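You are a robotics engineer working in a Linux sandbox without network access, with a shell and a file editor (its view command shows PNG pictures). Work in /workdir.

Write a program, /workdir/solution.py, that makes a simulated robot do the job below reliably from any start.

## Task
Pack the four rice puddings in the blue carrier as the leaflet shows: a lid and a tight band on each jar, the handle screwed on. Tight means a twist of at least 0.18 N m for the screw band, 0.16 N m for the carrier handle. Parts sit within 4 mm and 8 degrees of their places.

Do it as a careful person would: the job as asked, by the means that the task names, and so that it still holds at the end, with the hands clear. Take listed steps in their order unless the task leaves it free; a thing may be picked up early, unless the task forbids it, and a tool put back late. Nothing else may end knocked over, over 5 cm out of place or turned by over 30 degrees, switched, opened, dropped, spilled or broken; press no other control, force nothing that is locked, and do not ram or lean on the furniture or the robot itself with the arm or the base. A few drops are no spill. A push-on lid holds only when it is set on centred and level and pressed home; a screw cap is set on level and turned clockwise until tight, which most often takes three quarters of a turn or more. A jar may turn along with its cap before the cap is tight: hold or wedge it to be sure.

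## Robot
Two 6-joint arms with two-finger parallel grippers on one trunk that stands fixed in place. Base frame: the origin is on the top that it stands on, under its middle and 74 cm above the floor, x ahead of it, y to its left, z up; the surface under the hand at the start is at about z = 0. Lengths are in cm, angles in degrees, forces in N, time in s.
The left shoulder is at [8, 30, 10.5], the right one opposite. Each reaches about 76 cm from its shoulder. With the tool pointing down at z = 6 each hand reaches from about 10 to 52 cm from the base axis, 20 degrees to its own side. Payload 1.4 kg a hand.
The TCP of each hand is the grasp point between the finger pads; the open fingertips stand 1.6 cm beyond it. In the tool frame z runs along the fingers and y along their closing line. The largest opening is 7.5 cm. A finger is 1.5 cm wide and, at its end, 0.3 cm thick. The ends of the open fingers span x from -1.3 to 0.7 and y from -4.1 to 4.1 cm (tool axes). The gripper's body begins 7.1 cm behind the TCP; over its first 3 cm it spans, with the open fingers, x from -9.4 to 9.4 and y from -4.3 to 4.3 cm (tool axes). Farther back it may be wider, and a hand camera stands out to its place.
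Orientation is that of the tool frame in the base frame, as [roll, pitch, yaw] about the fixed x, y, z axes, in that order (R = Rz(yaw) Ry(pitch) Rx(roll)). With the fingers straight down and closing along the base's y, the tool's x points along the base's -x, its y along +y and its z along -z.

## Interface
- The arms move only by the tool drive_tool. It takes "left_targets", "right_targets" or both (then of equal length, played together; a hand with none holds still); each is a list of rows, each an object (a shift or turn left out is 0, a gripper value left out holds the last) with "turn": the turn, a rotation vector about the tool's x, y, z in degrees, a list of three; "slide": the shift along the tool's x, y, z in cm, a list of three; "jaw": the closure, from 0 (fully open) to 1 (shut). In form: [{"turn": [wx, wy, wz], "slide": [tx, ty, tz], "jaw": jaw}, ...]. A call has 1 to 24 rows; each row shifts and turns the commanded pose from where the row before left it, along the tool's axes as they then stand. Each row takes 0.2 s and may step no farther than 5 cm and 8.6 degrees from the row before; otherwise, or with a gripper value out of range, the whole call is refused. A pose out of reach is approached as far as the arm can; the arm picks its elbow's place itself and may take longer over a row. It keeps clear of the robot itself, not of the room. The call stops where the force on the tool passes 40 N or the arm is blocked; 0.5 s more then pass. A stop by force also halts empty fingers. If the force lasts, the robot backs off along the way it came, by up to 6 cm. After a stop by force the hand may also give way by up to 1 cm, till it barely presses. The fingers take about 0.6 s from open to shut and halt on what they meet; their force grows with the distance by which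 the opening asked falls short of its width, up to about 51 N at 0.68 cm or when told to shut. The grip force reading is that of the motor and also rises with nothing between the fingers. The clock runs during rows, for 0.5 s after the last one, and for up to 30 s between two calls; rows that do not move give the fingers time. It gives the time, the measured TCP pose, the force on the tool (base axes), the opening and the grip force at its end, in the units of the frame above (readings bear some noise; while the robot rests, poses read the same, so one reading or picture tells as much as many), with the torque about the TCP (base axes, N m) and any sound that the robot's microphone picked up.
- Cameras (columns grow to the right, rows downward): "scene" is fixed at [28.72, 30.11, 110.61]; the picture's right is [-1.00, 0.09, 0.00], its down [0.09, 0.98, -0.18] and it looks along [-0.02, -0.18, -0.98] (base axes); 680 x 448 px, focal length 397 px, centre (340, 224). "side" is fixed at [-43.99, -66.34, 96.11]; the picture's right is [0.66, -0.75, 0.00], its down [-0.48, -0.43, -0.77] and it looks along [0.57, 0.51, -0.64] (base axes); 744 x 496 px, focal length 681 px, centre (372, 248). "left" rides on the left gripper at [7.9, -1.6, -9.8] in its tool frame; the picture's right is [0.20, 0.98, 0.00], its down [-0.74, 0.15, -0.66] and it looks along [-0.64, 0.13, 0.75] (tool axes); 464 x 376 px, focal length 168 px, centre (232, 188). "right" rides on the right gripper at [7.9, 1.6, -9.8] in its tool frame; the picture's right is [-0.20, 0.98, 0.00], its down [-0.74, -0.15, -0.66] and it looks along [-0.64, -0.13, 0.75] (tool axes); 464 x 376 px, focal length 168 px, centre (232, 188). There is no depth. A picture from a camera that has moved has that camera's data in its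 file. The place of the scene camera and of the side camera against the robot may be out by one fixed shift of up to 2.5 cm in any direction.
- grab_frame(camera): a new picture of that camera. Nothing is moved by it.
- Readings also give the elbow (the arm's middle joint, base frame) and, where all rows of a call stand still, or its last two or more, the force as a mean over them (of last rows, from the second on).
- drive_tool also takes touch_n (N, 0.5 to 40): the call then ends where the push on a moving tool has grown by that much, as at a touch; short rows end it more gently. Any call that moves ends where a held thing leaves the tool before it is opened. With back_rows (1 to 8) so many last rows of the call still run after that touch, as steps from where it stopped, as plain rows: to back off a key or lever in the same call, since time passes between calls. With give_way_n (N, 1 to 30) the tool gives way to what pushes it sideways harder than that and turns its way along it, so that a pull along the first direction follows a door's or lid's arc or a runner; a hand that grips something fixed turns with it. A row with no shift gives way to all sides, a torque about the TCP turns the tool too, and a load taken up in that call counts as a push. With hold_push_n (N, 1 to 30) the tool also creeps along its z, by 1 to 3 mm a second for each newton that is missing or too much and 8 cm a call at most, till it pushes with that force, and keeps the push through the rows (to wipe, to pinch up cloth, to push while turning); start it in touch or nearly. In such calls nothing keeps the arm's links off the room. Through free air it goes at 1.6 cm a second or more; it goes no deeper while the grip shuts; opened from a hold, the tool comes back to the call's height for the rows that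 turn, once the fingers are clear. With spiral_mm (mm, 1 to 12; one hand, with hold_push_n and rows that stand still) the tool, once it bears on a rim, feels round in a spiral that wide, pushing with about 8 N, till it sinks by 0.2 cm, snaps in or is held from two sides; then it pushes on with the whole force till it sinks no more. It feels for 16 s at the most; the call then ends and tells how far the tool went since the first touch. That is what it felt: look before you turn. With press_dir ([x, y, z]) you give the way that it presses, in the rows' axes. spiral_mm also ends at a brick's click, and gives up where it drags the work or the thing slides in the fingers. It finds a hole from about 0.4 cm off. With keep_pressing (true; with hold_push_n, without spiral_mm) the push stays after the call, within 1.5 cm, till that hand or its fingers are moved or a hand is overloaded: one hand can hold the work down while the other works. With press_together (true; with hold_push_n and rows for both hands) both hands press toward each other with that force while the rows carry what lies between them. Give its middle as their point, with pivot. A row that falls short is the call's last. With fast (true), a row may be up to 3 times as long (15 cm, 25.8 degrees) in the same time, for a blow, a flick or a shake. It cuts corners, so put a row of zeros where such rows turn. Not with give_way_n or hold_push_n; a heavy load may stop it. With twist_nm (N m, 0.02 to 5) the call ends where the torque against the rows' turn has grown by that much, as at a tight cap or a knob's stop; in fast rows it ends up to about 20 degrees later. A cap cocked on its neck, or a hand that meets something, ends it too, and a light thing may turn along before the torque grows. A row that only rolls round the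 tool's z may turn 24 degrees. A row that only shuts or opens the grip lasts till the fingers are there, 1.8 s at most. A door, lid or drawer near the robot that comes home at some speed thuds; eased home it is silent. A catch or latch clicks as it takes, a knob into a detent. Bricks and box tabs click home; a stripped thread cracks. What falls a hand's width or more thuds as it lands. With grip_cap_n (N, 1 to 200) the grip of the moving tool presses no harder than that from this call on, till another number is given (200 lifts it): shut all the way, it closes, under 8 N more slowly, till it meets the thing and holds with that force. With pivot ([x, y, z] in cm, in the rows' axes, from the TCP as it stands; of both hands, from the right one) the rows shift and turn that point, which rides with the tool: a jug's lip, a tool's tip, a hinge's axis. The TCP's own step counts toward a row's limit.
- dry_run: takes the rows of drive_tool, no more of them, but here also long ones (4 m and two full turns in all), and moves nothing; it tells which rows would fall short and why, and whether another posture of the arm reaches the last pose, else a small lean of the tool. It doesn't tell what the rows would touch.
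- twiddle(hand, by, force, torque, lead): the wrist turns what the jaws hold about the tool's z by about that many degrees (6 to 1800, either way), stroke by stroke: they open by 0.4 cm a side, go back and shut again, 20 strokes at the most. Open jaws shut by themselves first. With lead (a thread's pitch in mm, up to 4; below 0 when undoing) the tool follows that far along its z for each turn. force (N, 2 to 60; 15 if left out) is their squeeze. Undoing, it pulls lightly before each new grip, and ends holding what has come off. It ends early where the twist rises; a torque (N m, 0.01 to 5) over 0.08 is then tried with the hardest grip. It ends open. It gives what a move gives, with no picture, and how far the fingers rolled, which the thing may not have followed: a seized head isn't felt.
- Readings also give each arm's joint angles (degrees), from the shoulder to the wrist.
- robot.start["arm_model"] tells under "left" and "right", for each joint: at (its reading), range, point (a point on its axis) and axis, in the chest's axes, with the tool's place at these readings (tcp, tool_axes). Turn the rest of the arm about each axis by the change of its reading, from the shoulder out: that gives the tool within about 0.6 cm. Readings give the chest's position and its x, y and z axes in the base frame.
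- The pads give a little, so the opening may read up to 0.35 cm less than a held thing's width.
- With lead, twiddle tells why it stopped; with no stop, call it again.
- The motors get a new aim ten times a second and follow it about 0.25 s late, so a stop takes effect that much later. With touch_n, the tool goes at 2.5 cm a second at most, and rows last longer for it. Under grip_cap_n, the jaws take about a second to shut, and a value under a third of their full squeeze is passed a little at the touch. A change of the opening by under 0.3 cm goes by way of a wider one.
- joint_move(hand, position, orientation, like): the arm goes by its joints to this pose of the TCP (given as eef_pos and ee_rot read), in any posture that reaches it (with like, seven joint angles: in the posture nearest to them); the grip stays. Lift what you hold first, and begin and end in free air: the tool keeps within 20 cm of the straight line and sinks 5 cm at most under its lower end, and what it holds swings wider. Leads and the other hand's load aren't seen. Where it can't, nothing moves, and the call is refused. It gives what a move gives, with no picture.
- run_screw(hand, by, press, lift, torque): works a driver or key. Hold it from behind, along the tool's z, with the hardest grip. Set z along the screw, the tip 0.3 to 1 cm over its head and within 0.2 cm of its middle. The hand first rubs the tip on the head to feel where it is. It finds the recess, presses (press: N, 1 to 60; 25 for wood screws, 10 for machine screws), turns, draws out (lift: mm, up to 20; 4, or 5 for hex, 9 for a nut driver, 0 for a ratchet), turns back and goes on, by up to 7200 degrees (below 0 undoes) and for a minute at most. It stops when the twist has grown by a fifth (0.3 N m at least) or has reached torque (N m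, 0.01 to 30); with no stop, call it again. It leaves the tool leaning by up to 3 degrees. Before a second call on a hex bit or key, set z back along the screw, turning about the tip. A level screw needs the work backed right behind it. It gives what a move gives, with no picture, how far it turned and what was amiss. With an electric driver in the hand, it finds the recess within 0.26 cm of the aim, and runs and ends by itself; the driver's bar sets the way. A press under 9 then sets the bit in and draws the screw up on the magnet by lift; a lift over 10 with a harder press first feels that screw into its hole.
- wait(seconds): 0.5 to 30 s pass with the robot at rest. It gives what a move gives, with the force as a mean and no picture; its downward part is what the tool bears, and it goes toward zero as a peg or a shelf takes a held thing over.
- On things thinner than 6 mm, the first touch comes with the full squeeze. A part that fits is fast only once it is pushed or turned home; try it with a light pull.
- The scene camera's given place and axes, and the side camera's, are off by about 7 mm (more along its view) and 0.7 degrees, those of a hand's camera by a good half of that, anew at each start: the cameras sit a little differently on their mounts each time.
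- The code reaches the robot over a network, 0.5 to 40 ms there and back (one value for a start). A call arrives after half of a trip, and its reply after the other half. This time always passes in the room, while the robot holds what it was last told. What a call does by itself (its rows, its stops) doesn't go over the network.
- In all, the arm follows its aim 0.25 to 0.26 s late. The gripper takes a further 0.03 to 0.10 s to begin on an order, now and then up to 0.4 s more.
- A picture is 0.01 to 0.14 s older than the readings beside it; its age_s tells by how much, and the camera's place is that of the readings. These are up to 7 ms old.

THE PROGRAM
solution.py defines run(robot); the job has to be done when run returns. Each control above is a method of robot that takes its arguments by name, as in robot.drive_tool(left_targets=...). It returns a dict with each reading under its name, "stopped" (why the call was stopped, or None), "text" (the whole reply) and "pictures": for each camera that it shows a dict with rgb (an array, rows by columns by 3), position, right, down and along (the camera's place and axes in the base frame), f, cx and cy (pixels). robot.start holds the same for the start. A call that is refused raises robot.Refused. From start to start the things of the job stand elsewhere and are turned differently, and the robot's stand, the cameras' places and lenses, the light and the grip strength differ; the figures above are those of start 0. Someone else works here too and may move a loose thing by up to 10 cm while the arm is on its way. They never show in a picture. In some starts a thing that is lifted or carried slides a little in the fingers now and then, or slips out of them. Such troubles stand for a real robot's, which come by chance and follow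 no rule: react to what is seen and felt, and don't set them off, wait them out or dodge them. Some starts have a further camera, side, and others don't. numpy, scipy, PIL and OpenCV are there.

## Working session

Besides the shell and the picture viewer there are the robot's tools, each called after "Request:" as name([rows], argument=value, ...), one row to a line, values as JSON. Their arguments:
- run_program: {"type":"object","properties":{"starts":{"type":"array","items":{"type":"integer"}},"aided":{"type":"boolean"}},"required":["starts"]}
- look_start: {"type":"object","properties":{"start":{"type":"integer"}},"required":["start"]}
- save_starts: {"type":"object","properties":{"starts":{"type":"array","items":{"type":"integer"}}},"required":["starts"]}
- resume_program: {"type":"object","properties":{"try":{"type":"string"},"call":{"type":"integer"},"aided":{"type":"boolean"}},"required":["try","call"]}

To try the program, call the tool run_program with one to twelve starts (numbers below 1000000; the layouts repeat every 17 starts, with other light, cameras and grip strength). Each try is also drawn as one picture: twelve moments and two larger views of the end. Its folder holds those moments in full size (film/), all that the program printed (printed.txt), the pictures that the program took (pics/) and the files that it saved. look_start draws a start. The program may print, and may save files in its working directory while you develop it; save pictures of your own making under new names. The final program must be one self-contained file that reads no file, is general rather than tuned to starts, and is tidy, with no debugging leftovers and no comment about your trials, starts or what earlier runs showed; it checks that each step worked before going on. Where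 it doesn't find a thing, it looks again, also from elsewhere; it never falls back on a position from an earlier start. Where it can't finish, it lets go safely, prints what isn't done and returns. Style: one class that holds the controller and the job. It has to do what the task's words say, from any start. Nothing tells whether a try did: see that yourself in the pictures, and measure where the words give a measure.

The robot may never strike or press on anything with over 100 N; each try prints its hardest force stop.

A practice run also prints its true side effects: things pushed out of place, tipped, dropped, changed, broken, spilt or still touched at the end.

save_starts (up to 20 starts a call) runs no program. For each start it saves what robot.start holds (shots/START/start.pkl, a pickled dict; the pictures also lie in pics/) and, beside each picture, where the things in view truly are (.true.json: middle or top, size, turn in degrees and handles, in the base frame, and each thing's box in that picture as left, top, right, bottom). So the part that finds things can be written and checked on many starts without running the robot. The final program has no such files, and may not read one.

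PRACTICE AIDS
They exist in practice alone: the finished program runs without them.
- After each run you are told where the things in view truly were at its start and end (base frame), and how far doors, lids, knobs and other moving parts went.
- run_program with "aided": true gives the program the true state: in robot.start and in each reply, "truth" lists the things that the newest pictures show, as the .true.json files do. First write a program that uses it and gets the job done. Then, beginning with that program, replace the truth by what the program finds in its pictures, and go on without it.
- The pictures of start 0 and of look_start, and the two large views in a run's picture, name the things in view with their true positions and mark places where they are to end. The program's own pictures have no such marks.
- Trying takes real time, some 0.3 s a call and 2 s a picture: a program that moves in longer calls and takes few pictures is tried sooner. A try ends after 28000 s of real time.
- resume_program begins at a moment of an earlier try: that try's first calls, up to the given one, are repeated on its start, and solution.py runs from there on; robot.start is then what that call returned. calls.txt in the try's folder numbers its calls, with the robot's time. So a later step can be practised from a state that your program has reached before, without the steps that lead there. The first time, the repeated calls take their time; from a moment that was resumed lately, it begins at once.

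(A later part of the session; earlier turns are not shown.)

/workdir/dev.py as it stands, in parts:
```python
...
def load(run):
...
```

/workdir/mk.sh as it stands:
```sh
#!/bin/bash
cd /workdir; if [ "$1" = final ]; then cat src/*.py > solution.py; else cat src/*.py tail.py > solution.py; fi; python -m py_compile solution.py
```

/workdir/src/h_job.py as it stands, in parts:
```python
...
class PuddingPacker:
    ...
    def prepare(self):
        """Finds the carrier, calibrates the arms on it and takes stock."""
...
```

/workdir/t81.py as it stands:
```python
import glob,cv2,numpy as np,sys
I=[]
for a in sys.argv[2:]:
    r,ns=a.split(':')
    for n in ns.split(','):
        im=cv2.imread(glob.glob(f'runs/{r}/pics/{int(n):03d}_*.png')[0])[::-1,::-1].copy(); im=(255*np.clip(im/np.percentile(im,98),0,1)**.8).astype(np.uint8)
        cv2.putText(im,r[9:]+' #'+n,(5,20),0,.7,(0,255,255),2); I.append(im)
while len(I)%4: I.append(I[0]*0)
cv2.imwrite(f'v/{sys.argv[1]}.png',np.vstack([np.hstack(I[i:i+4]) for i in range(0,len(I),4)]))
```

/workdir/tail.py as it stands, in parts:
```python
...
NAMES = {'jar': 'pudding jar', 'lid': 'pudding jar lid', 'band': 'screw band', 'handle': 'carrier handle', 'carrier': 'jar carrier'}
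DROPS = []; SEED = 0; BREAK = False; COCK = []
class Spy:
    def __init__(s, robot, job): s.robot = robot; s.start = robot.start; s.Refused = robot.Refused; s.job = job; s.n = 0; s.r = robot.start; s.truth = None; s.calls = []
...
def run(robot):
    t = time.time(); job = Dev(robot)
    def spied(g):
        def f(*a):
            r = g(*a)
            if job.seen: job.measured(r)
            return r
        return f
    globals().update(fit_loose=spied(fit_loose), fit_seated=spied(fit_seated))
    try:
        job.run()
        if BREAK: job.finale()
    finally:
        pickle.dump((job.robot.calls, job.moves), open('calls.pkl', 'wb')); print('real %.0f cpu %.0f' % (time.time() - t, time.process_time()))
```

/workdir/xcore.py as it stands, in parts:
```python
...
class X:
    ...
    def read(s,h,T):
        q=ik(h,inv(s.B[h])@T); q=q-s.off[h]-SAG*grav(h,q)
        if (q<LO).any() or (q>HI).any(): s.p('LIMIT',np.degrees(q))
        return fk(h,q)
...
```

Request:
run_program(starts=[88,89,90,93,94,95,96,98,99,100,101,102])

```text
start 88: the program ran to its end; ended at 877 s after 543 calls; force stops 0; side effects: none; picture: runs/035_start88/film.png
truly, at the start (base frame, cm): jar carrier middle [36.7, 3.5, 2.0], turned -97.0 degrees; pudding jar middle [47.2, 31.4, 4.3], turned -89.0 degrees; pudding jar lid middle [39.0, -15.0, 2.1], turned -167.0 degrees; pudding jar middle [28.7, 43.8, 4.3], turned -26.0 degrees; pudding jar lid middle [33.8, -22.3, 2.1], turned 54.0 degrees; pudding jar middle [38.3, 18.7, 4.1], turned 39.0 degrees; pudding jar lid middle [34.6, -31.3, 2.1], turned 69.0 degrees; pudding jar middle [48.6, 43.1, 4.3], turned -42.0 degrees; pudding jar lid middle [21.9, -4.8, 1.1], turned -179.0 degrees; screw band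 middle [47.8, -27.0, 1.8], turned -171.0 degrees; screw band middle [44.5, -40.0, 1.8], turned 111.0 degrees; screw band middle [26.3, -37.1, 1.8], turned 122.0 degrees; screw band middle [24.7, -26.5, 1.8], turned 86.0 degrees; carrier handle middle [16.3, -18.6, 1.6], turned 175.0 degrees; pudding board middle [34.3, 33.3, 0.5], turned -94.0 degrees; lid board middle [35.1, -27.3, 1.0], turned -94.0 degrees
truly, at the end (base frame, cm): jar carrier middle [36.7, 3.5, 2.0], turned -97.0 degrees; pudding jar middle [40.7, -1.7, 4.3], turned -95.0 degrees; pudding jar lid middle [41.7, 7.4, 8.1], turned -142.0 degrees; pudding jar middle [31.6, -0.5, 4.3], turned -96.0 degrees; pudding jar lid middle [31.5, -0.5, 8.1], turned 92.0 degrees; pudding jar middle [32.7, 8.6, 4.3], turned 85.0 degrees; pudding jar lid middle [40.7, -1.7, 8.1], turned 117.0 degrees; pudding jar middle [41.8, 7.4, 4.3], turned -96.0 degrees; pudding jar lid middle [32.8, 8.6, 8.1], turned -148.0 degrees; screw band middle [40.7, -1.7, 7.4], turned 132.0 degrees; screw band middle [31.6, -0.5, 7.4], turned 76.0 degrees; screw band middle [32.7, 8.6, 7.4], turned 118.0 degrees; screw band middle [41.8, 7.4, 7.4], turned 51.0 degrees; carrier handle middle [36.7, 3.5, 8.9], turned 10.0 degrees; pudding board middle [34.3, 33.3, 0.5], turned -94.0 degrees; lid board middle [35.1, -27.3, 1.0], turned -94.0 degrees

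start 89: the program ran to its end; ended at 917 s after 578 calls; force stops 0; side effects: none; picture: runs/035_start89/film.png
truly, at the start (base frame, cm): jar carrier middle [38.8, 16.3, 2.0], turned -80.0 degrees; pudding jar middle [47.7, 35.0, 4.3], turned -110.0 degrees; pudding jar lid middle [42.1, -5.4, 2.1], turned 15.0 degrees; pudding jar middle [20.3, 18.7, 3.3], turned -177.0 degrees; pudding jar lid middle [53.2, -21.5, 1.1], turned -174.0 degrees; pudding jar middle [26.0, 34.9, 4.3], turned 93.0 degrees; pudding jar lid middle [28.8, -30.9, 1.3], turned 34.0 degrees; pudding jar middle [19.9, 26.9, 3.3], turned 30.0 degrees; pudding jar lid middle [17.5, -10.9, 1.1], turned 138.0 degrees; screw band middle [44.2, -27.3, 1.8], turned 83.0 degrees; screw band middle [32.9, -16.4, 1.8], turned -99.0 degrees; screw band middle [17.2, 9.5, 0.8], turned -38.0 degrees; screw band middle [20.7, -1.9, 1.3], turned 36.0 degrees; carrier handle middle [32.6, 1.3, 6.1], turned -140.0 degrees; pudding board middle [37.3, 42.1, 0.5], turned -91.0 degrees; lid board middle [35.5, -16.0, 1.0], turned -90.0 degrees
truly, at the end (base frame, cm): jar carrier middle [38.8, 16.3, 2.0], turned -80.0 degrees; pudding jar middle [44.1, 12.6, 4.3], turned -77.0 degrees; pudding jar lid middle [44.1, 12.5, 8.1], turned 3.0 degrees; pudding jar middle [42.5, 21.7, 4.3], turned -78.0 degrees; pudding jar lid middle [35.0, 11.0, 8.1], turned -146.0 degrees; pudding jar middle [35.1, 11.0, 4.3], turned 100.0 degrees; pudding jar lid middle [42.5, 21.7, 8.1], turned 149.0 degrees; pudding jar middle [33.4, 20.0, 4.3], turned 11.0 degrees; pudding jar lid middle [33.4, 20.0, 8.1], turned -160.0 degrees; screw band middle [42.5, 21.7, 7.4], turned 117.0 degrees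; screw band middle [44.1, 12.6, 7.4], turned -167.0 degrees; screw band middle [35.1, 11.0, 7.4], turned -129.0 degrees; screw band middle [33.4, 20.0, 7.4], turned -29.0 degrees; carrier handle middle [38.8, 16.3, 8.9], turned -115.0 degrees; napkin middle [34.5, -47.9, 2.1], its own corners [[37.2, -40.3, 0.1], [42.2, -48.4, 0.1], [32.9, -59.1, 0.1], [26.0, -52.7, 0.1]], 27% lying open; daisy pitcher middle [22.5, -59.8, 6.0], turned -90.0 degrees
Looking again: the jar is not where it was.

start 90: the program ran to its end; ended at 853 s after 519 calls; force stops 0; side effects: none; picture: runs/035_start90/film.png
truly, at the start (base frame, cm): jar carrier middle [41.1, 11.8, 2.0], turned 7.0 degrees; pudding jar middle [36.3, 39.5, 4.3], turned -9.0 degrees; pudding jar lid middle [29.3, -31.3, 1.1], turned -154.0 degrees; pudding jar middle [22.2, 46.9, 4.3], turned 172.0 degrees; pudding jar lid middle [37.2, -4.0, 2.1], turned 61.0 degrees; pudding jar middle [22.0, 38.9, 4.3], turned -123.0 degrees; pudding jar lid middle [15.7, 7.9, 1.1], turned 165.0 degrees; pudding jar middle [17.1, 29.7, 3.9], turned -153.0 degrees; pudding jar lid middle [21.2, -0.2, 1.1], turned 164.0 degrees; screw band middle [55.5, -13.9, 0.8], turned -117.0 degrees; screw band middle [24.9, 9.3, 0.8], turned -164.0 degrees; screw band middle [16.0, -11.7, 0.8], turned -159.0 degrees; screw band middle [34.9, -13.1, 1.8], turned 78.0 degrees; carrier handle middle [27.4, -4.3, 7.1], turned 179.0 degrees; pudding board middle [34.7, 39.0, 0.5], turned -99.0 degrees; lid board middle [35.5, -16.0, 1.0], turned -90.0 degrees
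truly, at the end (base frame, cm): jar carrier middle [41.1, 11.8, 2.0], turned 7.0 degrees; pudding jar middle [46.2, 7.8, 4.3], turned 9.0 degrees; pudding jar lid middle [46.2, 7.8, 8.1], turned -97.0 degrees; pudding jar middle [37.1, 6.7, 4.3], turned 94.0 degrees; pudding jar middle [45.1, 16.9, 4.3], turned -173.0 degrees; pudding jar lid middle [37.1, 6.7, 8.1], turned -170.0 degrees; pudding jar middle [35.9, 15.8, 4.3], turned -82.0 degrees; pudding jar lid middle [36.0, 15.8, 8.1], turned -175.0 degrees; screw band middle [46.2, 7.8, 7.4], turned 156.0 degrees; screw band middle [37.1, 6.7, 7.4], turned 113.0 degrees; screw band middle [45.1, 16.9, 7.4], turned 159.0 degrees; screw band middle [35.9, 15.8, 7.4], turned -30.0 degrees; carrier handle middle [41.1, 11.8, 8.9], turned -138.0 degrees; napkin middle [34.5, -47.9, 2.1], its own corners [[37.2, -40.3, 0.1], [42.2, -48.4, 0.1], [32.9, -59.1, 0.1], [26.0, -52.7, 0.1]], 27% lying open; pudding board middle [34.7, 39.0, 0.5], turned -99.0 degrees; daisy pitcher middle [22.5, -59.8, 6.0], turned -90.0 degrees

start 93: the program ran to its end; ended at 1055 s after 640 calls; force stops 0; side effects: none; picture: runs/035_start93/film.png
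truly, at the start (base frame, cm): jar carrier middle [22.8, 13.6, 2.0], turned 91.0 degrees; pudding jar middle [14.4, 32.9, 3.9], turned 106.0 degrees; pudding jar lid middle [35.5, -22.7, 2.1], turned 115.0 degrees; pudding jar middle [30.8, 33.6, 4.3], turned 148.0 degrees; pudding jar lid middle [42.6, -28.3, 2.1], turned -111.0 degrees; pudding jar middle [16.8, 52.9, 4.3], turned 101.0 degrees; pudding jar lid middle [38.3, -2.0, 1.7], turned 0.0 degrees; pudding jar middle [39.0, 22.4, 3.3], turned 144.0 degrees; pudding jar lid middle [29.6, -13.7, 2.1], turned 169.0 degrees; screw band middle [48.6, -13.5, 0.8], turned -19.0 degrees; screw band middle [37.5, 4.5, 0.8], turned 12.0 degrees; screw band middle [22.4, -30.6, 1.4], turned -180.0 degrees; screw band middle [11.6, -8.1, 0.8], turned 153.0 degrees; carrier handle middle [35.3, -37.6, 1.7], turned -180.0 degrees; pudding board middle [30.5, 42.0, 0.5], turned -90.0 degrees; lid board middle [30.5, -16.0, 1.0], turned -90.0 degrees
truly, at the end (base frame, cm): jar carrier middle [22.8, 13.6, 2.0], turned 91.0 degrees; pudding jar middle [18.1, 18.2, 4.3], turned -178.0 degrees; pudding jar lid middle [18.2, 8.8, 8.1], turned -177.0 degrees; pudding jar middle [27.3, 18.3, 4.3], turned 92.0 degrees; pudding jar lid middle [18.1, 18.2, 8.1], turned -41.0 degrees; pudding jar middle [27.4, 9.2, 4.3], turned 1.0 degrees; pudding jar lid middle [27.3, 18.2, 8.1], turned 54.0 degrees; pudding jar middle [18.2, 8.9, 4.3], turned 92.0 degrees; pudding jar lid middle [27.4, 9.2, 8.1], turned -157.0 degrees; screw band middle [18.1, 18.2, 7.4], turned -68.0 degrees; screw band middle [27.3, 18.3, 7.4], turned -49.0 degrees; screw band middle [18.2, 8.9, 7.4], turned 103.0 degrees; screw band middle [27.4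, 9.2, 7.4], turned 94.0 degrees; carrier handle middle [22.8, 13.6, 8.9], turned 128.0 degrees; napkin middle [29.4, -48.0, 1.9], its own corners [[32.0, -39.0, 0.1], [37.3, -48.4, 0.1], [27.9, -59.1, 0.1], [21.0, -52.6, 0.1]], 27% lying open; pudding board middle [30.5, 42.0, 0.5], turned -90.0 degrees
Looking again: the jar is not where it was.
Looking again: the handle has slipped out.

start 94: the program ran to its end; ended at 843 s after 531 calls; force stops 0; side effects: none; picture: runs/035_start94/film.png
truly, at the start (base frame, cm): jar carrier middle [34.4, 5.4, 2.0], turned -86.0 degrees; pudding jar middle [47.5, 44.3, 4.3], turned -101.0 degrees; pudding jar lid middle [47.4, -12.7, 2.1], turned -54.0 degrees; pudding jar middle [38.4, 49.4, 4.3], turned 70.0 degrees; pudding jar lid middle [17.4, -9.4, 1.1], turned -145.0 degrees; pudding jar middle [22.4, 29.4, 4.3], turned 84.0 degrees; pudding jar lid middle [38.7, -10.2, 2.1], turned 24.0 degrees; pudding jar middle [42.0, 24.1, 4.3], turned -19.0 degrees; pudding jar lid middle [17.2, -1.9, 1.1], turned 5.0 degrees; screw band middle [15.6, -21.9, 0.8], turned 58.0 degrees; screw band middle [37.5, -23.5, 1.8], turned 75.0 degrees; screw band middle [24.0, -29.0, 1.8], turned 64.0 degrees; screw band middle [46.4, -30.8, 1.8], turned -64.0 degrees; carrier handle middle [49.9, -4.8, 6.1], turned -98.0 degrees; pudding board middle [35.5, 37.0, 0.5], turned -90.0 degrees; lid board middle [35.5, -21.0, 1.0], turned -90.0 degrees
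truly, at the end (base frame, cm): jar carrier middle [34.4, 5.4, 2.0], turned -86.0 degrees; pudding jar middle [30.1, 0.5, 4.3], turned -85.0 degrees; pudding jar lid middle [29.6, 9.7, 8.1], turned -61.0 degrees; pudding jar middle [38.6, 10.3, 4.3], turned 3.0 degrees; pudding jar lid middle [30.1, 0.5, 8.1], turned -153.0 degrees; pudding jar middle [29.5, 9.7, 4.3], turned 4.0 degrees; pudding jar lid middle [39.2, 1.1, 8.1], turned 35.0 degrees; pudding jar middle [39.3, 1.2, 4.3], turned 3.0 degrees; pudding jar lid middle [38.6, 10.3, 8.1], turned 41.0 degrees; screw band middle [38.6, 10.3, 7.4], turned 36.0 degrees; screw band middle [39.3, 1.2, 7.4], turned -1.0 degrees; screw band middle [29.5, 9.7, 7.4], turned 45.0 degrees; screw band middle [30.1, 0.5, 7.4], turned -112.0 degrees; carrier handle middle [34.4, 5.4, 8.9], turned -77.0 degrees; napkin middle [34.5, -52.9, 2.1], its own corners [[37.2, -45.3, 0.1], [42.2, -53.4, 0.1], [32.9, -64.1, 0.1], [26.0, -57.7, 0.1]], 27% lying open; pudding board middle [35.5, 37.0, 0.5], turned -90.0 degrees

start 95: the program ran to its end; ended at 914 s after 569 calls; force stops 0; side effects: none; picture: runs/035_start95/film.png
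truly, at the start (base frame, cm): jar carrier middle [35.2, 6.1, 2.0], turned -83.0 degrees; pudding jar middle [36.7, 27.4, 4.3], turned 161.0 degrees; pudding jar lid middle [54.8, -27.4, 1.1], turned 149.0 degrees; pudding jar middle [28.7, 45.3, 4.3], turned -107.0 degrees; pudding jar lid middle [43.5, -13.2, 2.1], turned -55.0 degrees; pudding jar middle [17.8, 9.8, 3.3], turned 73.0 degrees; pudding jar lid middle [25.6, -17.1, 2.1], turned -69.0 degrees; pudding jar middle [26.5, 30.7, 4.3], turned 47.0 degrees; pudding jar lid middle [18.5, -24.9, 1.1], turned 82.0 degrees; screw band middle [29.3, -36.6, 1.8], turned -85.0 degrees; screw band middle [46.1, -21.5, 1.8], turned 8.0 degrees; screw band middle [43.1, -33.2, 1.8], turned 78.0 degrees; screw band middle [17.4, -14.9, 0.8], turned -148.0 degrees; carrier handle middle [33.5, -43.1, 6.1], turned -155.0 degrees; lid board middle [35.5, -26.0, 1.0], turned -90.0 degrees; pudding board middle [35.7, 34.1, 0.5], turned -84.0 degrees
truly, at the end (base frame, cm): jar carrier middle [35.2, 6.1, 2.0], turned -83.0 degrees; pudding jar middle [31.2, 1.0, 4.3], turned 99.0 degrees; pudding jar lid middle [40.2, 2.1, 8.1], turned -175.0 degrees; pudding jar middle [39.1, 11.3, 4.3], turned -172.0 degrees; pudding jar lid middle [30.1, 10.2, 8.1], turned -22.0 degrees; pudding jar middle [40.2, 2.1, 4.3], turned 7.0 degrees; pudding jar lid middle [31.2, 0.9, 8.1], turned -49.0 degrees; pudding jar middle [30.0, 10.1, 4.3], turned 6.0 degrees; pudding jar lid middle [39.1, 11.3, 8.1], turned 135.0 degrees; screw band middle [39.1, 11.3, 7.4], turned -102.0 degrees; screw band middle [31.2, 1.0, 7.4], turned -56.0 degrees; screw band middle [30.0, 10.1, 7.4], turned 25.0 degrees; screw band middle [40.2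, 2.1, 7.4], turned 121.0 degrees; carrier handle middle [35.2, 6.1, 8.9], turned -72.0 degrees; pudding board middle [35.7, 34.1, 0.5], turned -84.0 degrees; napkin middle [34.5, -57.9, 2.1], its own corners [[37.2, -50.3, 0.1], [42.2, -58.4, 0.1], [32.9, -69.1, 0.1], [26.0, -62.7, 0.1]], 27% lying open
Looking again: the jar is not where it was.

start 96: the program ran to its end; ended at 968 s after 596 calls; force stops 0; side effects: none; picture: runs/035_start96/film.png
truly, at the start (base frame, cm): jar carrier middle [35.5, 3.0, 2.0], turned -90.0 degrees; pudding jar middle [20.7, 11.4, 3.3], turned -116.0 degrees; pudding jar lid middle [48.9, -13.2, 2.1], turned -19.0 degrees; pudding jar middle [29.6, 46.9, 3.9], turned 93.0 degrees; pudding jar lid middle [55.3, -24.5, 1.1], turned 129.0 degrees; pudding jar middle [18.7, 37.2, 3.8], turned 144.0 degrees; pudding jar lid middle [39.1, -13.1, 2.1], turned 66.0 degrees; pudding jar middle [30.3, 23.6, 4.3], turned 8.0 degrees; pudding jar lid middle [17.4, -9.8, 1.1], turned -64.0 degrees; screw band middle [33.2, -30.4, 1.8], turned 60.0 degrees; screw band middle [15.6, -21.8, 0.8], turned -147.0 degrees; screw band middle [30.6, -15.3, 1.8], turned 88.0 degrees; screw band middle [24.2, -36.5, 1.8], turned -53.0 degrees; carrier handle middle [41.3, -47.1, 1.7], turned 4.0 degrees; pudding board middle [35.5, 32.0, 0.5], turned -90.0 degrees; lid board middle [35.5, -26.0, 1.0], turned -90.0 degrees
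truly, at the end (base frame, cm): jar carrier middle [35.5, 3.0, 2.0], turned -90.0 degrees; pudding jar middle [30.9, 7.6, 4.3], turned -89.0 degrees; pudding jar lid middle [40.1, 7.5, 8.1], turned 1.0 degrees; pudding jar middle [40.1, 7.6, 4.3], turned 90.0 degrees; pudding jar lid middle [40.1, -1.6, 8.1], turned 161.0 degrees; pudding jar middle [30.9, -1.6, 4.3], turned 1.0 degrees; pudding jar lid middle [30.9, -1.6, 8.1], turned 90.0 degrees; pudding jar middle [40.1, -1.6, 4.3], turned 1.0 degrees; pudding jar lid middle [30.9, 7.5, 8.1], turned -33.0 degrees; screw band middle [40.1, -1.6, 7.4], turned 3.0 degrees; screw band middle [40.1, 7.6, 7.4], turned -142.0 degrees; screw band middle [30.9, -1.6, 7.4], turned 16.0 degrees; screw band middle [30.9, 7.6, 7.4], turned -32.0 degrees; carrier handle middle [35.5, 3.0, 8.9], turned -143.0 degrees; pudding board middle [35.5, 32.0, 0.5], turned -90.0 degrees; napkin middle [34.5, -58.1, 2.0], its own corners [[37.7, -48.9, 0.1], [42.2, -58.4, 0.1], [33.0, -69.1, 0.1], [26.0, -62.7, 0.1]], 26% lying open
Looking again: the handle has slipped out.

start 98: the program ran to its end; ended at 807 s after 487 calls; force stops 0; side effects: none; picture: runs/035_start98/film.png
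truly, at the start (base frame, cm): jar carrier middle [35.4, -8.1, 2.0], turned -91.0 degrees; pudding jar middle [31.6, 10.0, 4.3], turned 1.0 degrees; pudding jar lid middle [34.5, -53.1, 1.1], turned 2.0 degrees; pudding jar middle [52.1, 20.0, 3.8], turned 77.0 degrees; pudding jar lid middle [17.5, -31.1, 1.1], turned -20.0 degrees; pudding jar middle [41.1, 6.7, 3.9], turned -55.0 degrees; pudding jar lid middle [46.9, -27.6, 2.1], turned -128.0 degrees; pudding jar middle [20.2, 6.1, 3.3], turned -17.0 degrees; pudding jar lid middle [21.1, -19.4, 1.1], turned 171.0 degrees; screw band middle [48.8, -42.0, 1.8], turned 93.0 degrees; screw band middle [35.0, -27.0, 1.8], turned -154.0 degrees; screw band middle [32.0, -36.0, 1.8], turned 90.0 degrees; screw band middle [20.4, -43.6, 1.5], turned -69.0 degrees; carrier handle middle [41.9, -34.7, 7.1], turned -87.0 degrees; pudding board middle [35.5, 22.0, 0.5], turned -90.0 degrees; napkin middle [34.5, -67.9, 2.1], its own corners [[37.2, -60.3, 0.1], [42.2, -68.4, 0.1], [32.9, -79.1, 0.1], [26.0, -72.7, 0.1]], 27% lying open
truly, at the end (base frame, cm): jar carrier middle [35.4, -8.1, 2.0], turned -91.0 degrees; pudding jar middle [40.0, -3.6, 4.3], turned -2.0 degrees; pudding jar lid middle [40.0, -12.6, 8.1], turned 73.0 degrees; pudding jar middle [40.0, -12.7, 4.3], turned -1.0 degrees; pudding jar lid middle [40.0, -3.6, 8.1], turned 67.0 degrees; pudding jar middle [30.6, -12.6, 4.3], turned -91.0 degrees; pudding jar lid middle [30.8, -3.4, 8.1], turned -67.0 degrees; pudding jar middle [30.8, -3.5, 4.3], turned -91.0 degrees; pudding jar lid middle [30.6, -12.6, 8.1], turned -153.0 degrees; screw band middle [40.0, -12.7, 7.4], turned 16.0 degrees; screw band middle [30.6, -12.6, 7.4], turned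 176.0 degrees; screw band middle [40.0, -3.6, 7.4], turned 51.0 degrees; screw band middle [30.8, -3.5, 7.4], turned -124.0 degrees; carrier handle middle [35.4, -8.1, 8.9], turned -36.0 degrees; lid board middle [35.5, -36.0, 1.0], turned -90.0 degrees; pudding board middle [35.5, 22.0, 0.5], turned -90.0 degrees

start 99: the program ran to its end; ended at 1063 s after 666 calls; force stops 0; side effects: none; picture: runs/035_start99/film.png
truly, at the start (base frame, cm): jar carrier middle [35.5, -7.0, 2.0], turned -90.0 degrees; pudding jar middle [33.7, 37.6, 3.8], turned -20.0 degrees; pudding jar lid middle [16.6, -34.8, 1.1], turned -115.0 degrees; pudding jar middle [51.9, 29.5, 3.8], turned -84.0 degrees; pudding jar lid middle [27.3, -21.7, 1.7], turned -145.0 degrees; pudding jar middle [27.6, 7.3, 3.9], turned -137.0 degrees; pudding jar lid middle [36.7, -21.1, 1.3], turned -77.0 degrees; pudding jar middle [25.8, 17.5, 4.3], turned 146.0 degrees; pudding jar lid middle [49.5, -5.5, 1.1], turned -97.0 degrees; screw band middle [49.2, -42.4, 1.8], turned -36.0 degrees; screw band middle [25.9, -46.6, 1.8], turned 11.0 degrees; screw band middle [19.3, -7.9, 0.8], turned -107.0 degrees; screw band middle [39.0, -42.9, 1.8], turned 21.0 degrees; carrier handle middle [52.6, -32.6, 6.1], turned -146.0 degrees; pudding board middle [35.1, 21.9, 0.5], turned -94.0 degrees; napkin middle [34.5, -67.9, 2.1], its own corners [[37.2, -60.3, 0.1], [42.2, -68.4, 0.1], [32.9, -79.1, 0.1], [26.0, -72.7, 0.1]], 27% lying open
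truly, at the end (base frame, cm): jar carrier middle [35.5, -7.0, 2.0], turned -90.0 degrees; pudding jar middle [40.1, -11.6, 4.3], turned 1.0 degrees; pudding jar lid middle [30.8, -11.7, 8.1], turned -9.0 degrees; pudding jar middle [40.1, -2.4, 4.3], turned -88.0 degrees; pudding jar lid middle [40.1, -2.5, 8.1], turned -159.0 degrees; pudding jar middle [30.9, -11.6, 4.3], turned 179.0 degrees; pudding jar lid middle [40.1, -11.6, 8.1], turned -59.0 degrees; pudding jar middle [30.8, -2.5, 4.3], turned 90.0 degrees; pudding jar lid middle [30.8, -2.4, 8.1], turned -96.0 degrees; screw band middle [40.1, -11.6, 7.4], turned -90.0 degrees; screw band middle [30.9, -11.6, 7.4], turned -12.0 degrees; screw band middle [30.8, -2.5, 7.4], turned 140.0 degrees; screw band middle [40.1, -2.4, 7.4], turned -10.0 degrees; carrier handle middle [35.5, -7.0, 8.9], turned -101.0 degrees; lid board middle [35.5, -36.0, 1.0], turned -90.0 degrees; pudding board middle [35.1, 21.9, 0.5], turned -94.0 degrees
Looking again: the jar has slipped out.
Looking again: the carrier is not where it was.
Looking again: there is no way to set the jar down as it is held.

start 100: the program ran to its end; ended at 904 s after 579 calls; force stops 0; side effects: none; picture: runs/035_start100/film.png
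truly, at the start (base frame, cm): jar carrier middle [36.5, 15.9, 2.0], turned -98.0 degrees; pudding jar middle [29.4, 47.5, 4.3], turned -142.0 degrees; pudding jar lid middle [29.4, -23.1, 2.1], turned -157.0 degrees; pudding jar middle [50.9, 41.4, 4.0], turned -92.0 degrees; pudding jar lid middle [31.3, -0.9, 1.3], turned -142.0 degrees; pudding jar middle [16.6, 23.4, 3.3], turned -148.0 degrees; pudding jar lid middle [19.4, -0.3, 1.1], turned 13.0 degrees; pudding jar middle [35.7, 33.6, 4.3], turned 17.0 degrees; pudding jar lid middle [19.1, 15.8, 1.1], turned -2.0 degrees; screw band middle [32.2, -33.9, 0.8], turned -175.0 degrees; screw band middle [18.7, -22.1, 0.8], turned -91.0 degrees; screw band middle [16.0, -9.1, 0.8], turned 121.0 degrees; screw band middle [44.9, -23.8, 1.8], turned 70.0 degrees; carrier handle middle [36.6, -9.6, 7.1], turned -108.0 degrees; pudding board middle [35.5, 42.0, 0.5], turned -90.0 degrees; lid board middle [35.5, -16.0, 1.0], turned -90.0 degrees
truly, at the end (base frame, cm): jar carrier middle [36.5, 15.9, 2.0], turned -98.0 degrees; pudding jar middle [40.4, 10.7, 4.3], turned 173.0 degrees; pudding jar lid middle [40.4, 10.7, 8.1], turned -101.0 degrees; pudding jar middle [32.6, 21.1, 4.3], turned -97.0 degrees; pudding jar lid middle [31.3, 12.0, 8.1], turned -128.0 degrees; pudding jar middle [31.3, 12.0, 4.3], turned 173.0 degrees; pudding jar lid middle [32.6, 21.1, 8.1], turned 59.0 degrees; pudding jar middle [41.7, 19.8, 4.3], turned -7.0 degrees; pudding jar lid middle [41.7, 19.8, 8.1], turned 1.0 degrees; screw band middle [41.7, 19.8, 7.4], turned -141.0 degrees; screw band middle [32.6, 21.1, 7.4], turned -109.0 degrees; screw band middle [31.3, 12.0, 7.4], turned 69.0 degrees; screw band middle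 [40.4, 10.7, 7.4], turned 17.0 degrees; carrier handle middle [36.5, 15.9, 8.9], turned -79.0 degrees; napkin middle [34.5, -47.9, 2.1], its own corners [[37.2, -40.3, 0.1], [42.2, -48.4, 0.1], [32.9, -59.1, 0.1], [26.0, -52.7, 0.1]], 27% lying open; pudding board middle [35.5, 42.0, 0.5], turned -90.0 degrees
Looking again: the jar is not where it was.

start 101: the program ran to its end; ended at 888 s after 556 calls; force stops 0; side effects: none; picture: runs/035_start101/film.png
truly, at the start (base frame, cm): jar carrier middle [19.7, 0.6, 2.0], turned -176.0 degrees; pudding jar middle [45.3, 29.2, 4.3], turned 137.0 degrees; pudding jar lid middle [43.5, -13.8, 2.1], turned -84.0 degrees; pudding jar middle [19.7, 22.7, 3.8], turned -105.0 degrees; pudding jar lid middle [47.9, 14.9, 1.1], turned -76.0 degrees; pudding jar middle [31.9, 33.0, 4.3], turned 38.0 degrees; pudding jar lid middle [17.5, -22.5, 1.1], turned 140.0 degrees; pudding jar middle [38.9, 43.5, 4.3], turned 125.0 degrees; pudding jar lid middle [33.2, -17.7, 2.1], turned -146.0 degrees; screw band middle [54.4, -24.1, 0.8], turned 78.0 degrees; screw band middle [33.2, -42.9, 0.8], turned -129.0 degrees; screw band middle [28.1, -27.6, 1.8], turned 45.0 degrees; screw band middle [42.7, -33.2, 1.8], turned -16.0 degrees; carrier handle middle [35.4, -30.1, 7.1], turned 0.0 degrees; pudding board middle [36.3, 35.2, 0.5], turned -91.0 degrees; lid board middle [35.5, -26.0, 1.0], turned -90.0 degrees
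truly, at the end (base frame, cm): jar carrier middle [19.7, 0.6, 2.0], turned -176.0 degrees; pudding jar middle [24.5, -3.7, 4.3], turned 96.0 degrees; pudding jar lid middle [24.0, 5.5, 8.1], turned -37.0 degrees; pudding jar middle [14.8, 4.8, 4.3], turned -85.0 degrees; pudding jar lid middle [24.6, -3.7, 8.1], turned -126.0 degrees; pudding jar middle [15.4, -4.3, 4.3], turned 6.0 degrees; pudding jar lid middle [15.4, -4.3, 8.1], turned -140.0 degrees; pudding jar middle [24.0, 5.5, 4.3], turned 6.0 degrees; screw band middle [14.8, 4.8, 7.4], turned 52.0 degrees; screw band middle [24.0, 5.5, 7.4], turned -109.0 degrees; screw band middle [15.4, -4.3, 7.4], turned 32.0 degrees; screw band middle [24.5, -3.7, 7.4], turned 165.0 degrees; carrier handle middle [19.7, 0.6, 8.9], turned 68.0 degrees; pudding board middle [36.3, 35.2, 0.5], turned -91.0 degrees; napkin middle [34.5, -57.9, 2.1], its own corners [[37.2, -50.3, 0.1], [42.2, -58.4, 0.1], [32.9, -69.1, 0.1], [26.0, -62.7, 0.1]], 27% lying open; lid board middle [35.5, -26.0, 1.0], turned -90.0 degrees
Looking again: the jar is not where it was.

start 102: the program ran to its end; ended at 949 s after 571 calls; force stops 0; side effects: none; picture: runs/035_start102/film.png
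truly, at the start (base frame, cm): jar carrier middle [30.3, 11.9, 2.0], turned 25.0 degrees; pudding jar middle [21.5, 51.1, 4.3], turned 44.0 degrees; pudding jar lid middle [45.8, -11.0, 2.1], turned 97.0 degrees; pudding jar middle [41.8, 41.2, 4.3], turned 89.0 degrees; pudding jar lid middle [43.7, -23.9, 2.1], turned 23.0 degrees; pudding jar middle [32.7, 53.4, 4.3], turned 130.0 degrees; pudding jar lid middle [48.0, 9.4, 1.1], turned 31.0 degrees; pudding jar middle [38.8, 31.4, 4.3], turned 103.0 degrees; pudding jar lid middle [20.6, -6.1, 1.8], turned -106.0 degrees; screw band middle [35.2, -6.1, 1.8], turned 111.0 degrees; screw band middle [53.9, -14.0, 0.8], turned -3.0 degrees; screw band middle [29.4, -23.3, 1.8], turned -87.0 degrees; screw band middle [16.1, -20.0, 0.8], turned 177.0 degrees; carrier handle middle [36.1, -38.2, 1.7], turned 2.0 degrees; pudding board middle [33.4, 43.4, 0.5], turned -112.0 degrees; lid board middle [35.5, -16.0, 1.0], turned -90.0 degrees
truly, at the end (base frame, cm): jar carrier middle [30.5, 12.3, 2.0], turned 20.0 degrees; pudding jar middle [21.5, 51.1, 4.3], turned 44.0 degrees; pudding jar lid middle [45.8, -11.0, 2.1], turned 97.0 degrees; pudding jar middle [44.4, 37.5, 4.3], turned 136.0 degrees; pudding jar lid middle [43.7, -23.9, 2.1], turned 23.0 degrees; pudding jar middle [36.4, 9.6, 4.3], turned 22.0 degrees; pudding jar lid middle [36.4, 9.6, 8.1], turned 26.0 degrees; pudding jar middle [39.1, 24.3, 3.1], turned -112.0 degrees; pudding jar lid middle [20.6, -6.0, 1.8], turned -106.0 degrees; screw band middle [36.4, 9.6, 7.4], turned 19.0 degrees; screw band middle [53.9, -14.0, 0.8], turned -3.0 degrees; screw band middle [29.4, -23.3, 1.8], turned -87.0 degrees; screw band middle [16.1, -20.0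, 0.8], turned 177.0 degrees; carrier handle middle [30.5, 12.3, 8.9], turned 179.0 degrees; napkin middle [34.4, -48.1, 2.0], its own corners [[37.2, -40.0, 0.1], [42.2, -48.4, 0.1], [32.9, -59.1, 0.1], [26.0, -52.5, 0.1]], 27% lying open; pudding board middle [33.4, 43.4, 0.5], turned -112.0 degrees
Looking again: the jar is not where it was.
Looking again: no jar can be gripped where it lies.
Looking again: no jar can be gripped where it lies.
Looking again: no jar can be gripped where it lies.
Looking again: no jar can be gripped where it lies.
Looking again: no jar can be gripped where it lies.
Looking again: no jar can be gripped where it lies.
Looking again: no jar can be gripped where it lies.
Looking again: no jar can be gripped where it lies.
Not done: 3 of 4 jars.
Not done: 3 of 4 lids.
Not done: 3 of 4 bands.
```

```bash
cd /workdir; ls runs/035_start102/pics | grep png | sed 's/_left.png/L/;s/_right.png/R/' | sed -n 48,95p | tr '\n' ' '; echo; sed -n 88,135p runs/035_start102/calls.txt | awk '{printf "%s:%s:%s ", $1,$2,substr($4,1,4)}'
```

```text
089R 091R 094R 098L 109L 112L 124L 127L 133L 134R 136L 137R 140L 141R 143L 144R 146L 147R 149L 150R 153L 154R 156L 157R 159L 160R 162L 163R 166L 167R 170L 171R 173L 174R 176L 177R 179L 180R 182L 183R 186L 187R 189L 190R 192L 193R 195L 196R 
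88:116.9:driv 89:117.1:dry_ 90:122.5:driv 91:124.2:driv 92:124.2:grab 93:124.9:dry_ 94:127.0:driv 95:127.0:grab 96:129.0:driv 97:129.9:driv 98:130.8:driv 99:131.8:driv 100:133.1:driv 101:134.2:driv 102:135.5:driv 103:136.6:driv 104:138.3:driv 105:138.4:grab 106:138.9:dry_ 107:141.7:driv 108:141.7:grab 109:143.4:driv 110:143.4:dry_ 111:145.2:driv 112:148.9:driv 113:148.9:grab 114:148.9:grab 115:150.9:driv 116:150.9:grab 117:150.9:grab 118:153.2:driv 119:153.3:grab 120:153.3:grab 121:156.4:driv 122:156.4:grab 123:156.5:grab 124:159.2:driv 125:159.2:grab 126:159.2:grab 127:161.2:driv 128:161.2:grab 129:161.2:grab 130:163.1:driv 131:163.2:grab 132:163.2:grab 133:165.5:driv 134:165.5:grab 135:165.5:grab 
```

View /workdir/runs/035_start102/film.png

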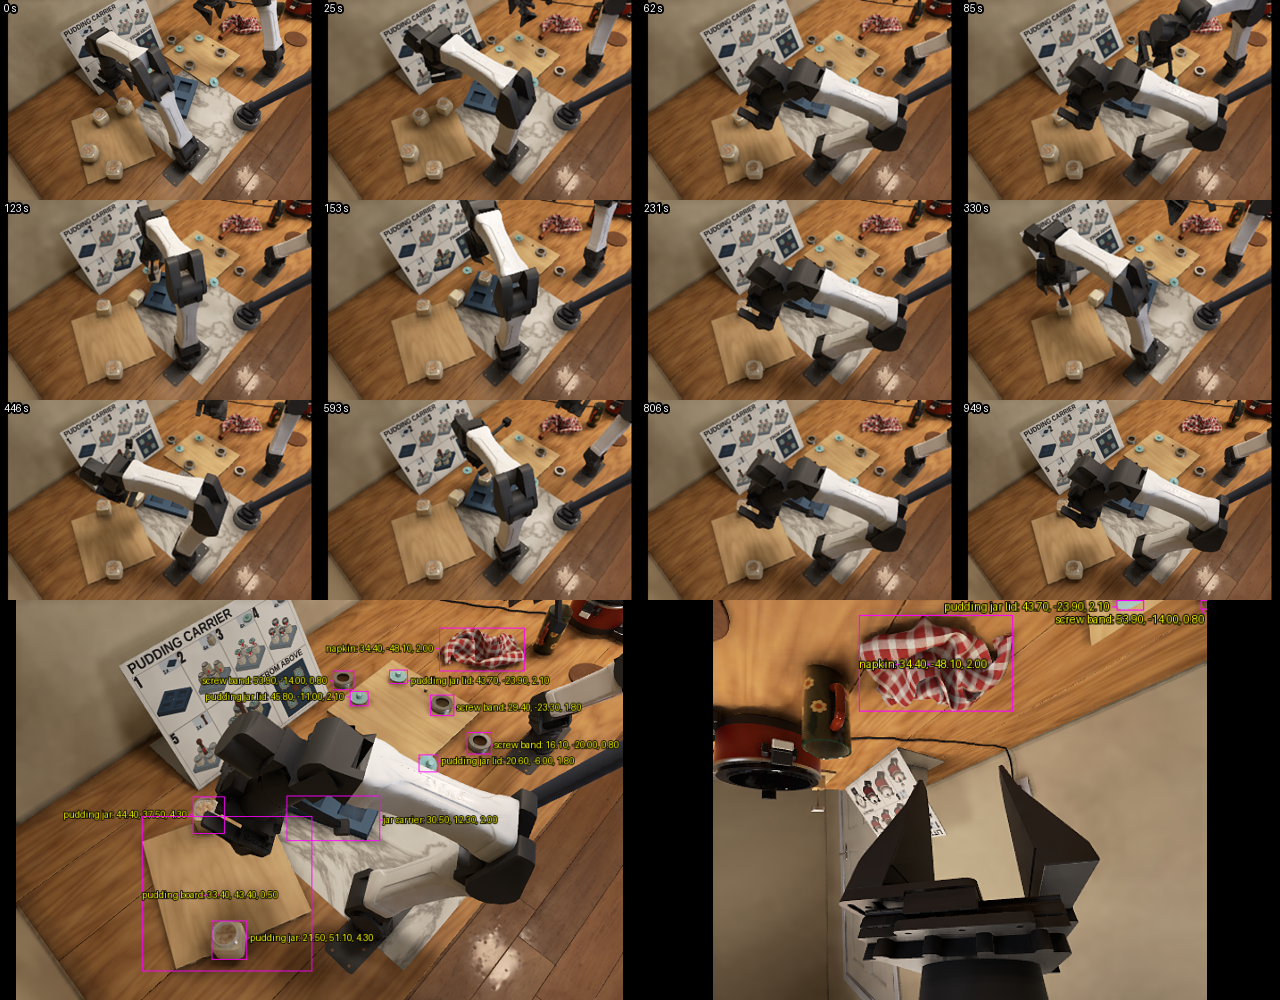

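```bash
cd /workdir; python t81.py f102 035_start102:98,109,112,127; sed -n 76,92p runs/035_start102/calls.txt | awk '{printf "%s:%s:%s ", $1,$2,substr($4,1,4)}'; ls runs/035_start102/film; python - <<'E'
import cv2,glob,numpy as np,json
F=sorted(glob.glob('runs/035_start102/film/*.png'))
I=[cv2.resize(cv2.imread(F[i])[120:370,110:418],(464,376),interpolation=cv2.INTER_CUBIC) for i in (1,4,5,9)]
cv2.imwrite('v/f102.png',np.vstack([cv2.imread('v/f102.png'),np.hstack(I)]))
for n in (98,109,112): p=json.load(open(glob.glob(f'runs/035_start102/pics/{n:03d}_*.json')[0])); print(p['position'],p['along'])
E
```

```text
76:85.3:grab 77:87.4:driv 78:87.5:grab 79:91.0:driv 80:91.0:grab 81:107.8:dry_ 82:109.5:driv 83:109.5:grab 84:109.7:dry_ 85:112.7:driv 86:113.6:driv 87:115.1:driv 88:116.9:driv 89:117.1:dry_ 90:122.5:driv 91:124.2:driv 92:124.2:grab 00_0s.png
01_25s.png
02_62s.png
03_85s.png
04_123s.png
05_153s.png
06_231s.png
07_330s.png
08_446s.png
09_593s.png
10_806s.png
11_949s.png
[23.6, 45.58, 17.21] [0.6195, 0.6618, -0.4221]
[29.4, 18.62, 16.22] [0.4905, -0.7611, -0.4244]
[29.8, 17.94, 18.41] [0.4933, -0.7583, -0.4261]
```

View /workdir/v/f102.png

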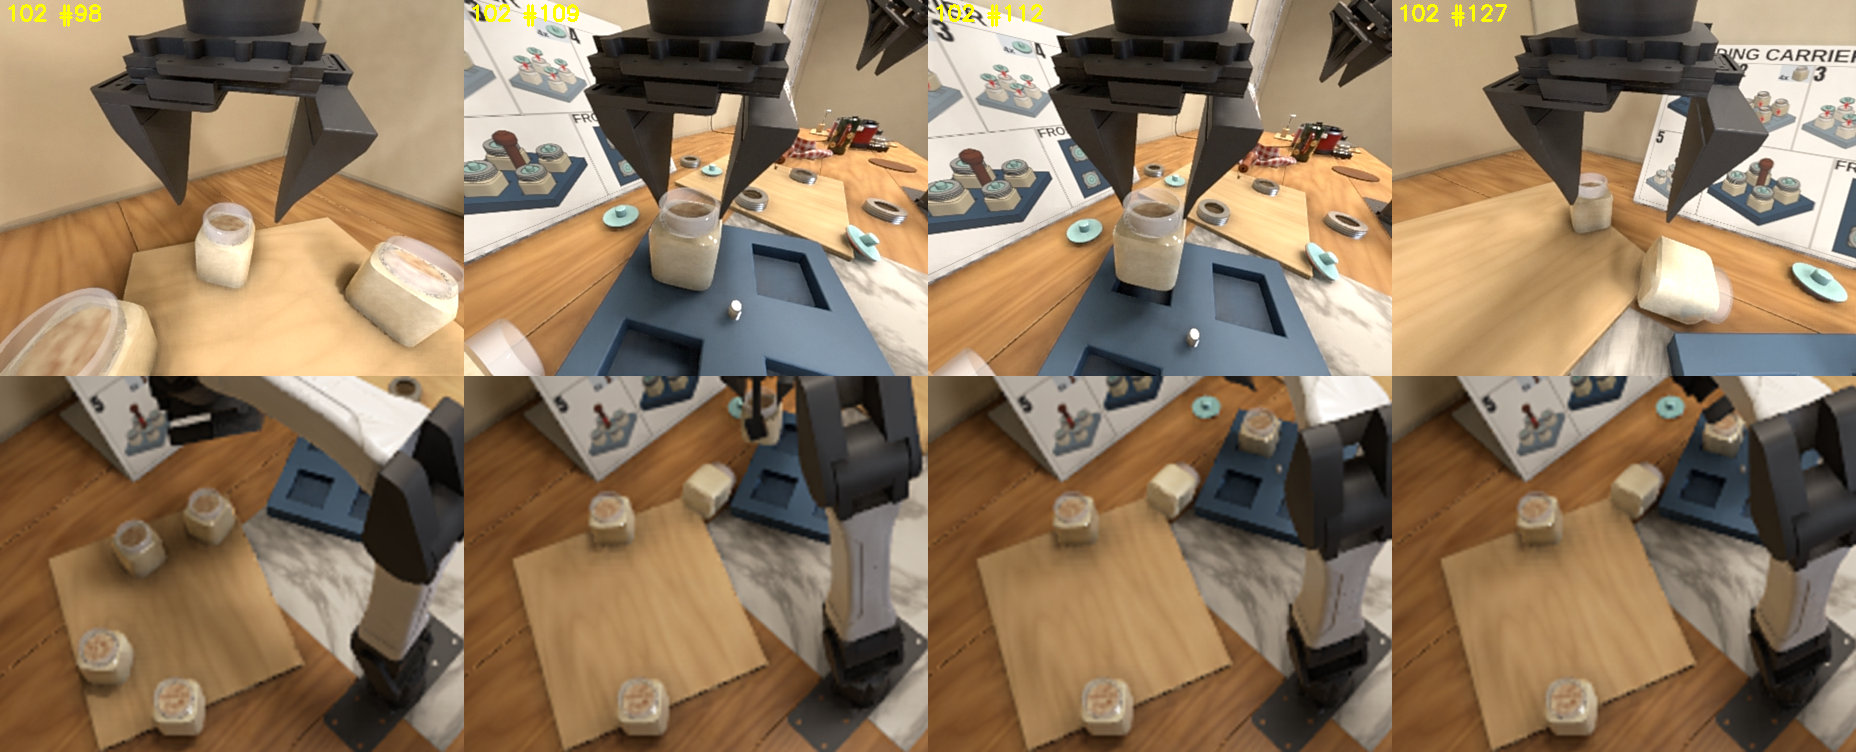

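```bash
cd /workdir; sed -n 125,255p src/g_plan.py
```

```text
def hover_over(arm, tool, pose, rise):
    """The joints for a hand that is about to grip a thing: above it, and drawn back along the fingers."""
    up = way_out(pose)
    back = up - tool[:3, 2]
    return raised(arm, tool, rise * back / max(back @ up, 1))


def ladder(arm, joints):
    """A posture, and those that raise its tool rung by rung."""
    rungs, tool = [joints], true_tool(arm, joints)
    while len(rungs) < 8 and (higher := raised(arm, tool, 3 * len(rungs) * Z)) is not None:
        rungs.append(higher)
    return rungs


def find_paths(room, arm, goal, gap, load=None, upright=None):
    """Ways to a posture, the best first: up, across and down. A load's upright axis is kept near the vertical."""
    ups, downs, found = ladder(arm, arm.joints), ladder(arm, goal), []
    ways = grid(range(len(ups)), range(len(downs)), (0, -7, 7, -14, 14), (0, 8)).astype(int)
    efforts = abs(ways) @ (.8, .8, .35, .6)
    for effort, (up, down, bulge, arch) in zip(np.sort(efforts), ways[efforts.argsort()]):
        if len(found) > 25 or (len(found) > 5 and effort > min(cost for cost, _ in found)):
            break
        middle = true_tool(arm, (ups[up] + downs[down]) / 2)
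        middle = raised(arm, middle, bulge * unit((place(middle) - place(arm.base)) * [1, 1, 0]) + arch * Z)
        path = [joints for joints in (*ups[:up + 1], middle, *downs[down::-1]) if joints is not None]
        legs = [np.linspace(a, b, 2 + int(abs(a - b).max() / (3 * DEG)))[1:] for a, b in zip(path, path[1:])]
        dense = np.vstack([arm.joints, *legs])
        narrowest, costs = crowding(room, arm, dense, gap, 2.5, load)
        if upright is not None:
            tilts = np.arccos(true_tool(arm, dense)[:, 2, :3] @ upright * .9999) / DEG
            costs += ((tilts - max(10, tilts[0], tilts[-1])).clip(0) / 12) ** 2
        if narrowest.min() > min(narrowest[0], narrowest[-1], 1) - .7:
            found.append((costs[1:-1].sum() + 100 * (.5 - narrowest[1:-1]).clip(0).sum() + effort, path[1:]))
    return [path for _, path in sorted(found, key=lambda way: way[0])]


def longest_stroke(room, arm, axis, holding, gap):
    """The yaws, falling, over which a hand can turn clockwise round an upright axis in this grip."""
    yaws = np.arange(360, 0, -5) * DEG
    joints = motor_joints(arm, axis @ about(Z, yaws) @ holding)
    able = (joint_room(joints) > 2 * DEG) & (abs(joints[:, 5]) < 100 * DEG) & (joints[:, 2] > STRETCHED + 2 * DEG)
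    if able.any():
        able[able] = crowding(room, arm, joints[able], gap, 1.0)[0] > .5
    order = np.roll(np.arange(len(yaws)), -able.argmin())
    runs = [run[able[run]] for run in np.split(order, np.flatnonzero(~able[order]))]
    return np.unwrap(yaws[max(runs, key=len)])[:37]


def free_spots(room, things, arm):
    """Level, empty places in an arm's reach, where a thing can be set down to grip it anew."""
    spots = []
    for spot in grid(np.arange(16, 47, 3), np.arange(-45, 46, 3), (0,)):
        outside = board_edge(spot, things)[0]
        spot = spot + (outside < 0) * Z
        around = spot + grid((-3, 0, 3), (-3, 0, 3), (1.5,))
        if (abs(outside) > 4.5 and 18 < norm(spot - place(arm.base)) < 55
                and all(norm(spot - other) > 5.5 for other in spots)
                and distances(room, around).min() > 1.6 and clutter_at(room, around).min() > 4):
            spots.append(spot)
    return spots


def set_downs(arm, kind, spot):
    """Ways to leave a thing at a spot: each is a pose of rest, with the poses of release and their costs.

    What is let go aslant on an edge rights itself; it may also be laid on its side.
    """
    away, (edge, steepest) = spot - place(arm.base), kind.footing
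    level = shift(spot) @ about(Z, np.arctan2(away[1], away[0]))
    yaws, shares = np.vstack([(0, 0), grid(QUARTERS, (.35, .7, 1))]).T
    aslant = about(Z, yaws) @ along(X, edge) @ about(Y, shares * steepest * DEG) @ along(X, -edge)
    aslant = along(Z, -carry(aslant, corners_of(kind))[..., 2].min(1)) @ aslant
    for roll in kind.rolls:
        rest = level @ about(Z, roll * DEG)
        yield rest, rest @ aslant, 4 * shares + 2 * (shares > 0)
    for yaw, roll in grid((-110, 110, -60, 60), kind.rolls):
        poses = level @ [tumbled(kind, yaw, kind.tumbles[0] + more, roll) for more in (0, 7)]
        yield poses[0], poses, np.array([3.0, 4.0]) + 2 * (abs(yaw) < 90)


def stacked_at(things, pose):
    return [thing for thing in things if thing.seat is not None and norm((place(thing.pose) - place(pose))[:2]) < 2]


def without(things, *left_out):
    return [thing for thing in things if not any(thing is each for each in left_out)]


def choose_move(arms, things, clutter, movers, targets):
    """The best move of one of the movers to one of the targets, or to a spot from where it can go on.

    With no targets, any spot where it stands upright will do.
    """
    kind, leaving = movers[0].kind, movers if len(movers) == 1 else []
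    extra = np.array([each.cost for each in kind.grips])

    def choices(arm, poses, *ignored):
        return grip_choices(room_around(arm, without(things, *ignored), clutter), arm, kind, poses)

    def cheapest(picks, places):
        moves = [Record(cost=costs.min(), arm=arm, thing=thing, goal=goal,
                        grip=kind.grips[costs.argmin()], yaw=yaws[costs.argmin()])
                 for arm, thing, (pick_costs, yaws) in picks for hand, goal, place_costs in places if hand is arm
                 for costs in [pick_costs + place_costs + extra]]
        return min(moves, key=lambda move: move.cost, default=Record(cost=np.inf))

    def seat_costs(arm, pose):
        """Jars go to the far pockets first, so that they needn't be carried over each other."""
        costs = choices(arm, pose @ along(Z, kind.travel), *stacked_at(things, pose), *leaving)[0]
        costs += .12 * max(0, 48 - norm(place(pose) - place(arm.base))) * (kind is JAR)
        return np.where([each.final for each in kind.grips], costs, np.inf)

    picks = [(arm, thing, choices(arm, thing.pose, thing, *stacked_at(things, thing.pose)))
             for arm in arms for thing in movers]
    seats = [(arm, Record(seat=seat, pose=pose), seat_costs(arm, pose))
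             for arm in arms for seat, pose in targets.items()]
    move = cheapest(picks, seats)
    for arm in arms:
        easiest = min((costs + extra).min() for hand, _, (costs, _) in picks if hand is arm)
        for spot in free_spots(room_around(arm, things, clutter), things, arm):
            for rest, poses, costs in set_downs(arm, kind, spot) if easiest + 7 < move.cost else ():
                onward = cheapest([(hand, None, choices(hand, rest)) for hand in arms], seats).cost + 4
                onward = min(onward, 14) if not is_level(rest) else onward if targets else 4
                if easiest + onward + costs.min() < move.cost:
                    stops = [(arm, Record(seat=None, pose=pose, rest=rest), own + cost + onward)
                             for pose, own, cost in zip(poses, choices(arm, poses)[0], costs)]
                    move = min(move, cheapest(picks, stops), key=lambda move: move.cost)
    return move if move.cost < 45 else None
```

```bash
cd /workdir
python - <<'E'
s=open('tail.py').read()
s=s.replace("COCK = []\n","COCK = []; RESUME = 'look'\n",1).replace("""    try:
        job.run()
""","""    try:
        if RESUME: job.handled.add('jar')
        job.prepare() if RESUME == 'look' else job.run()
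""")
open('tail.py','w').write(s)
E
./mk.sh
```

```text
(no output)
```

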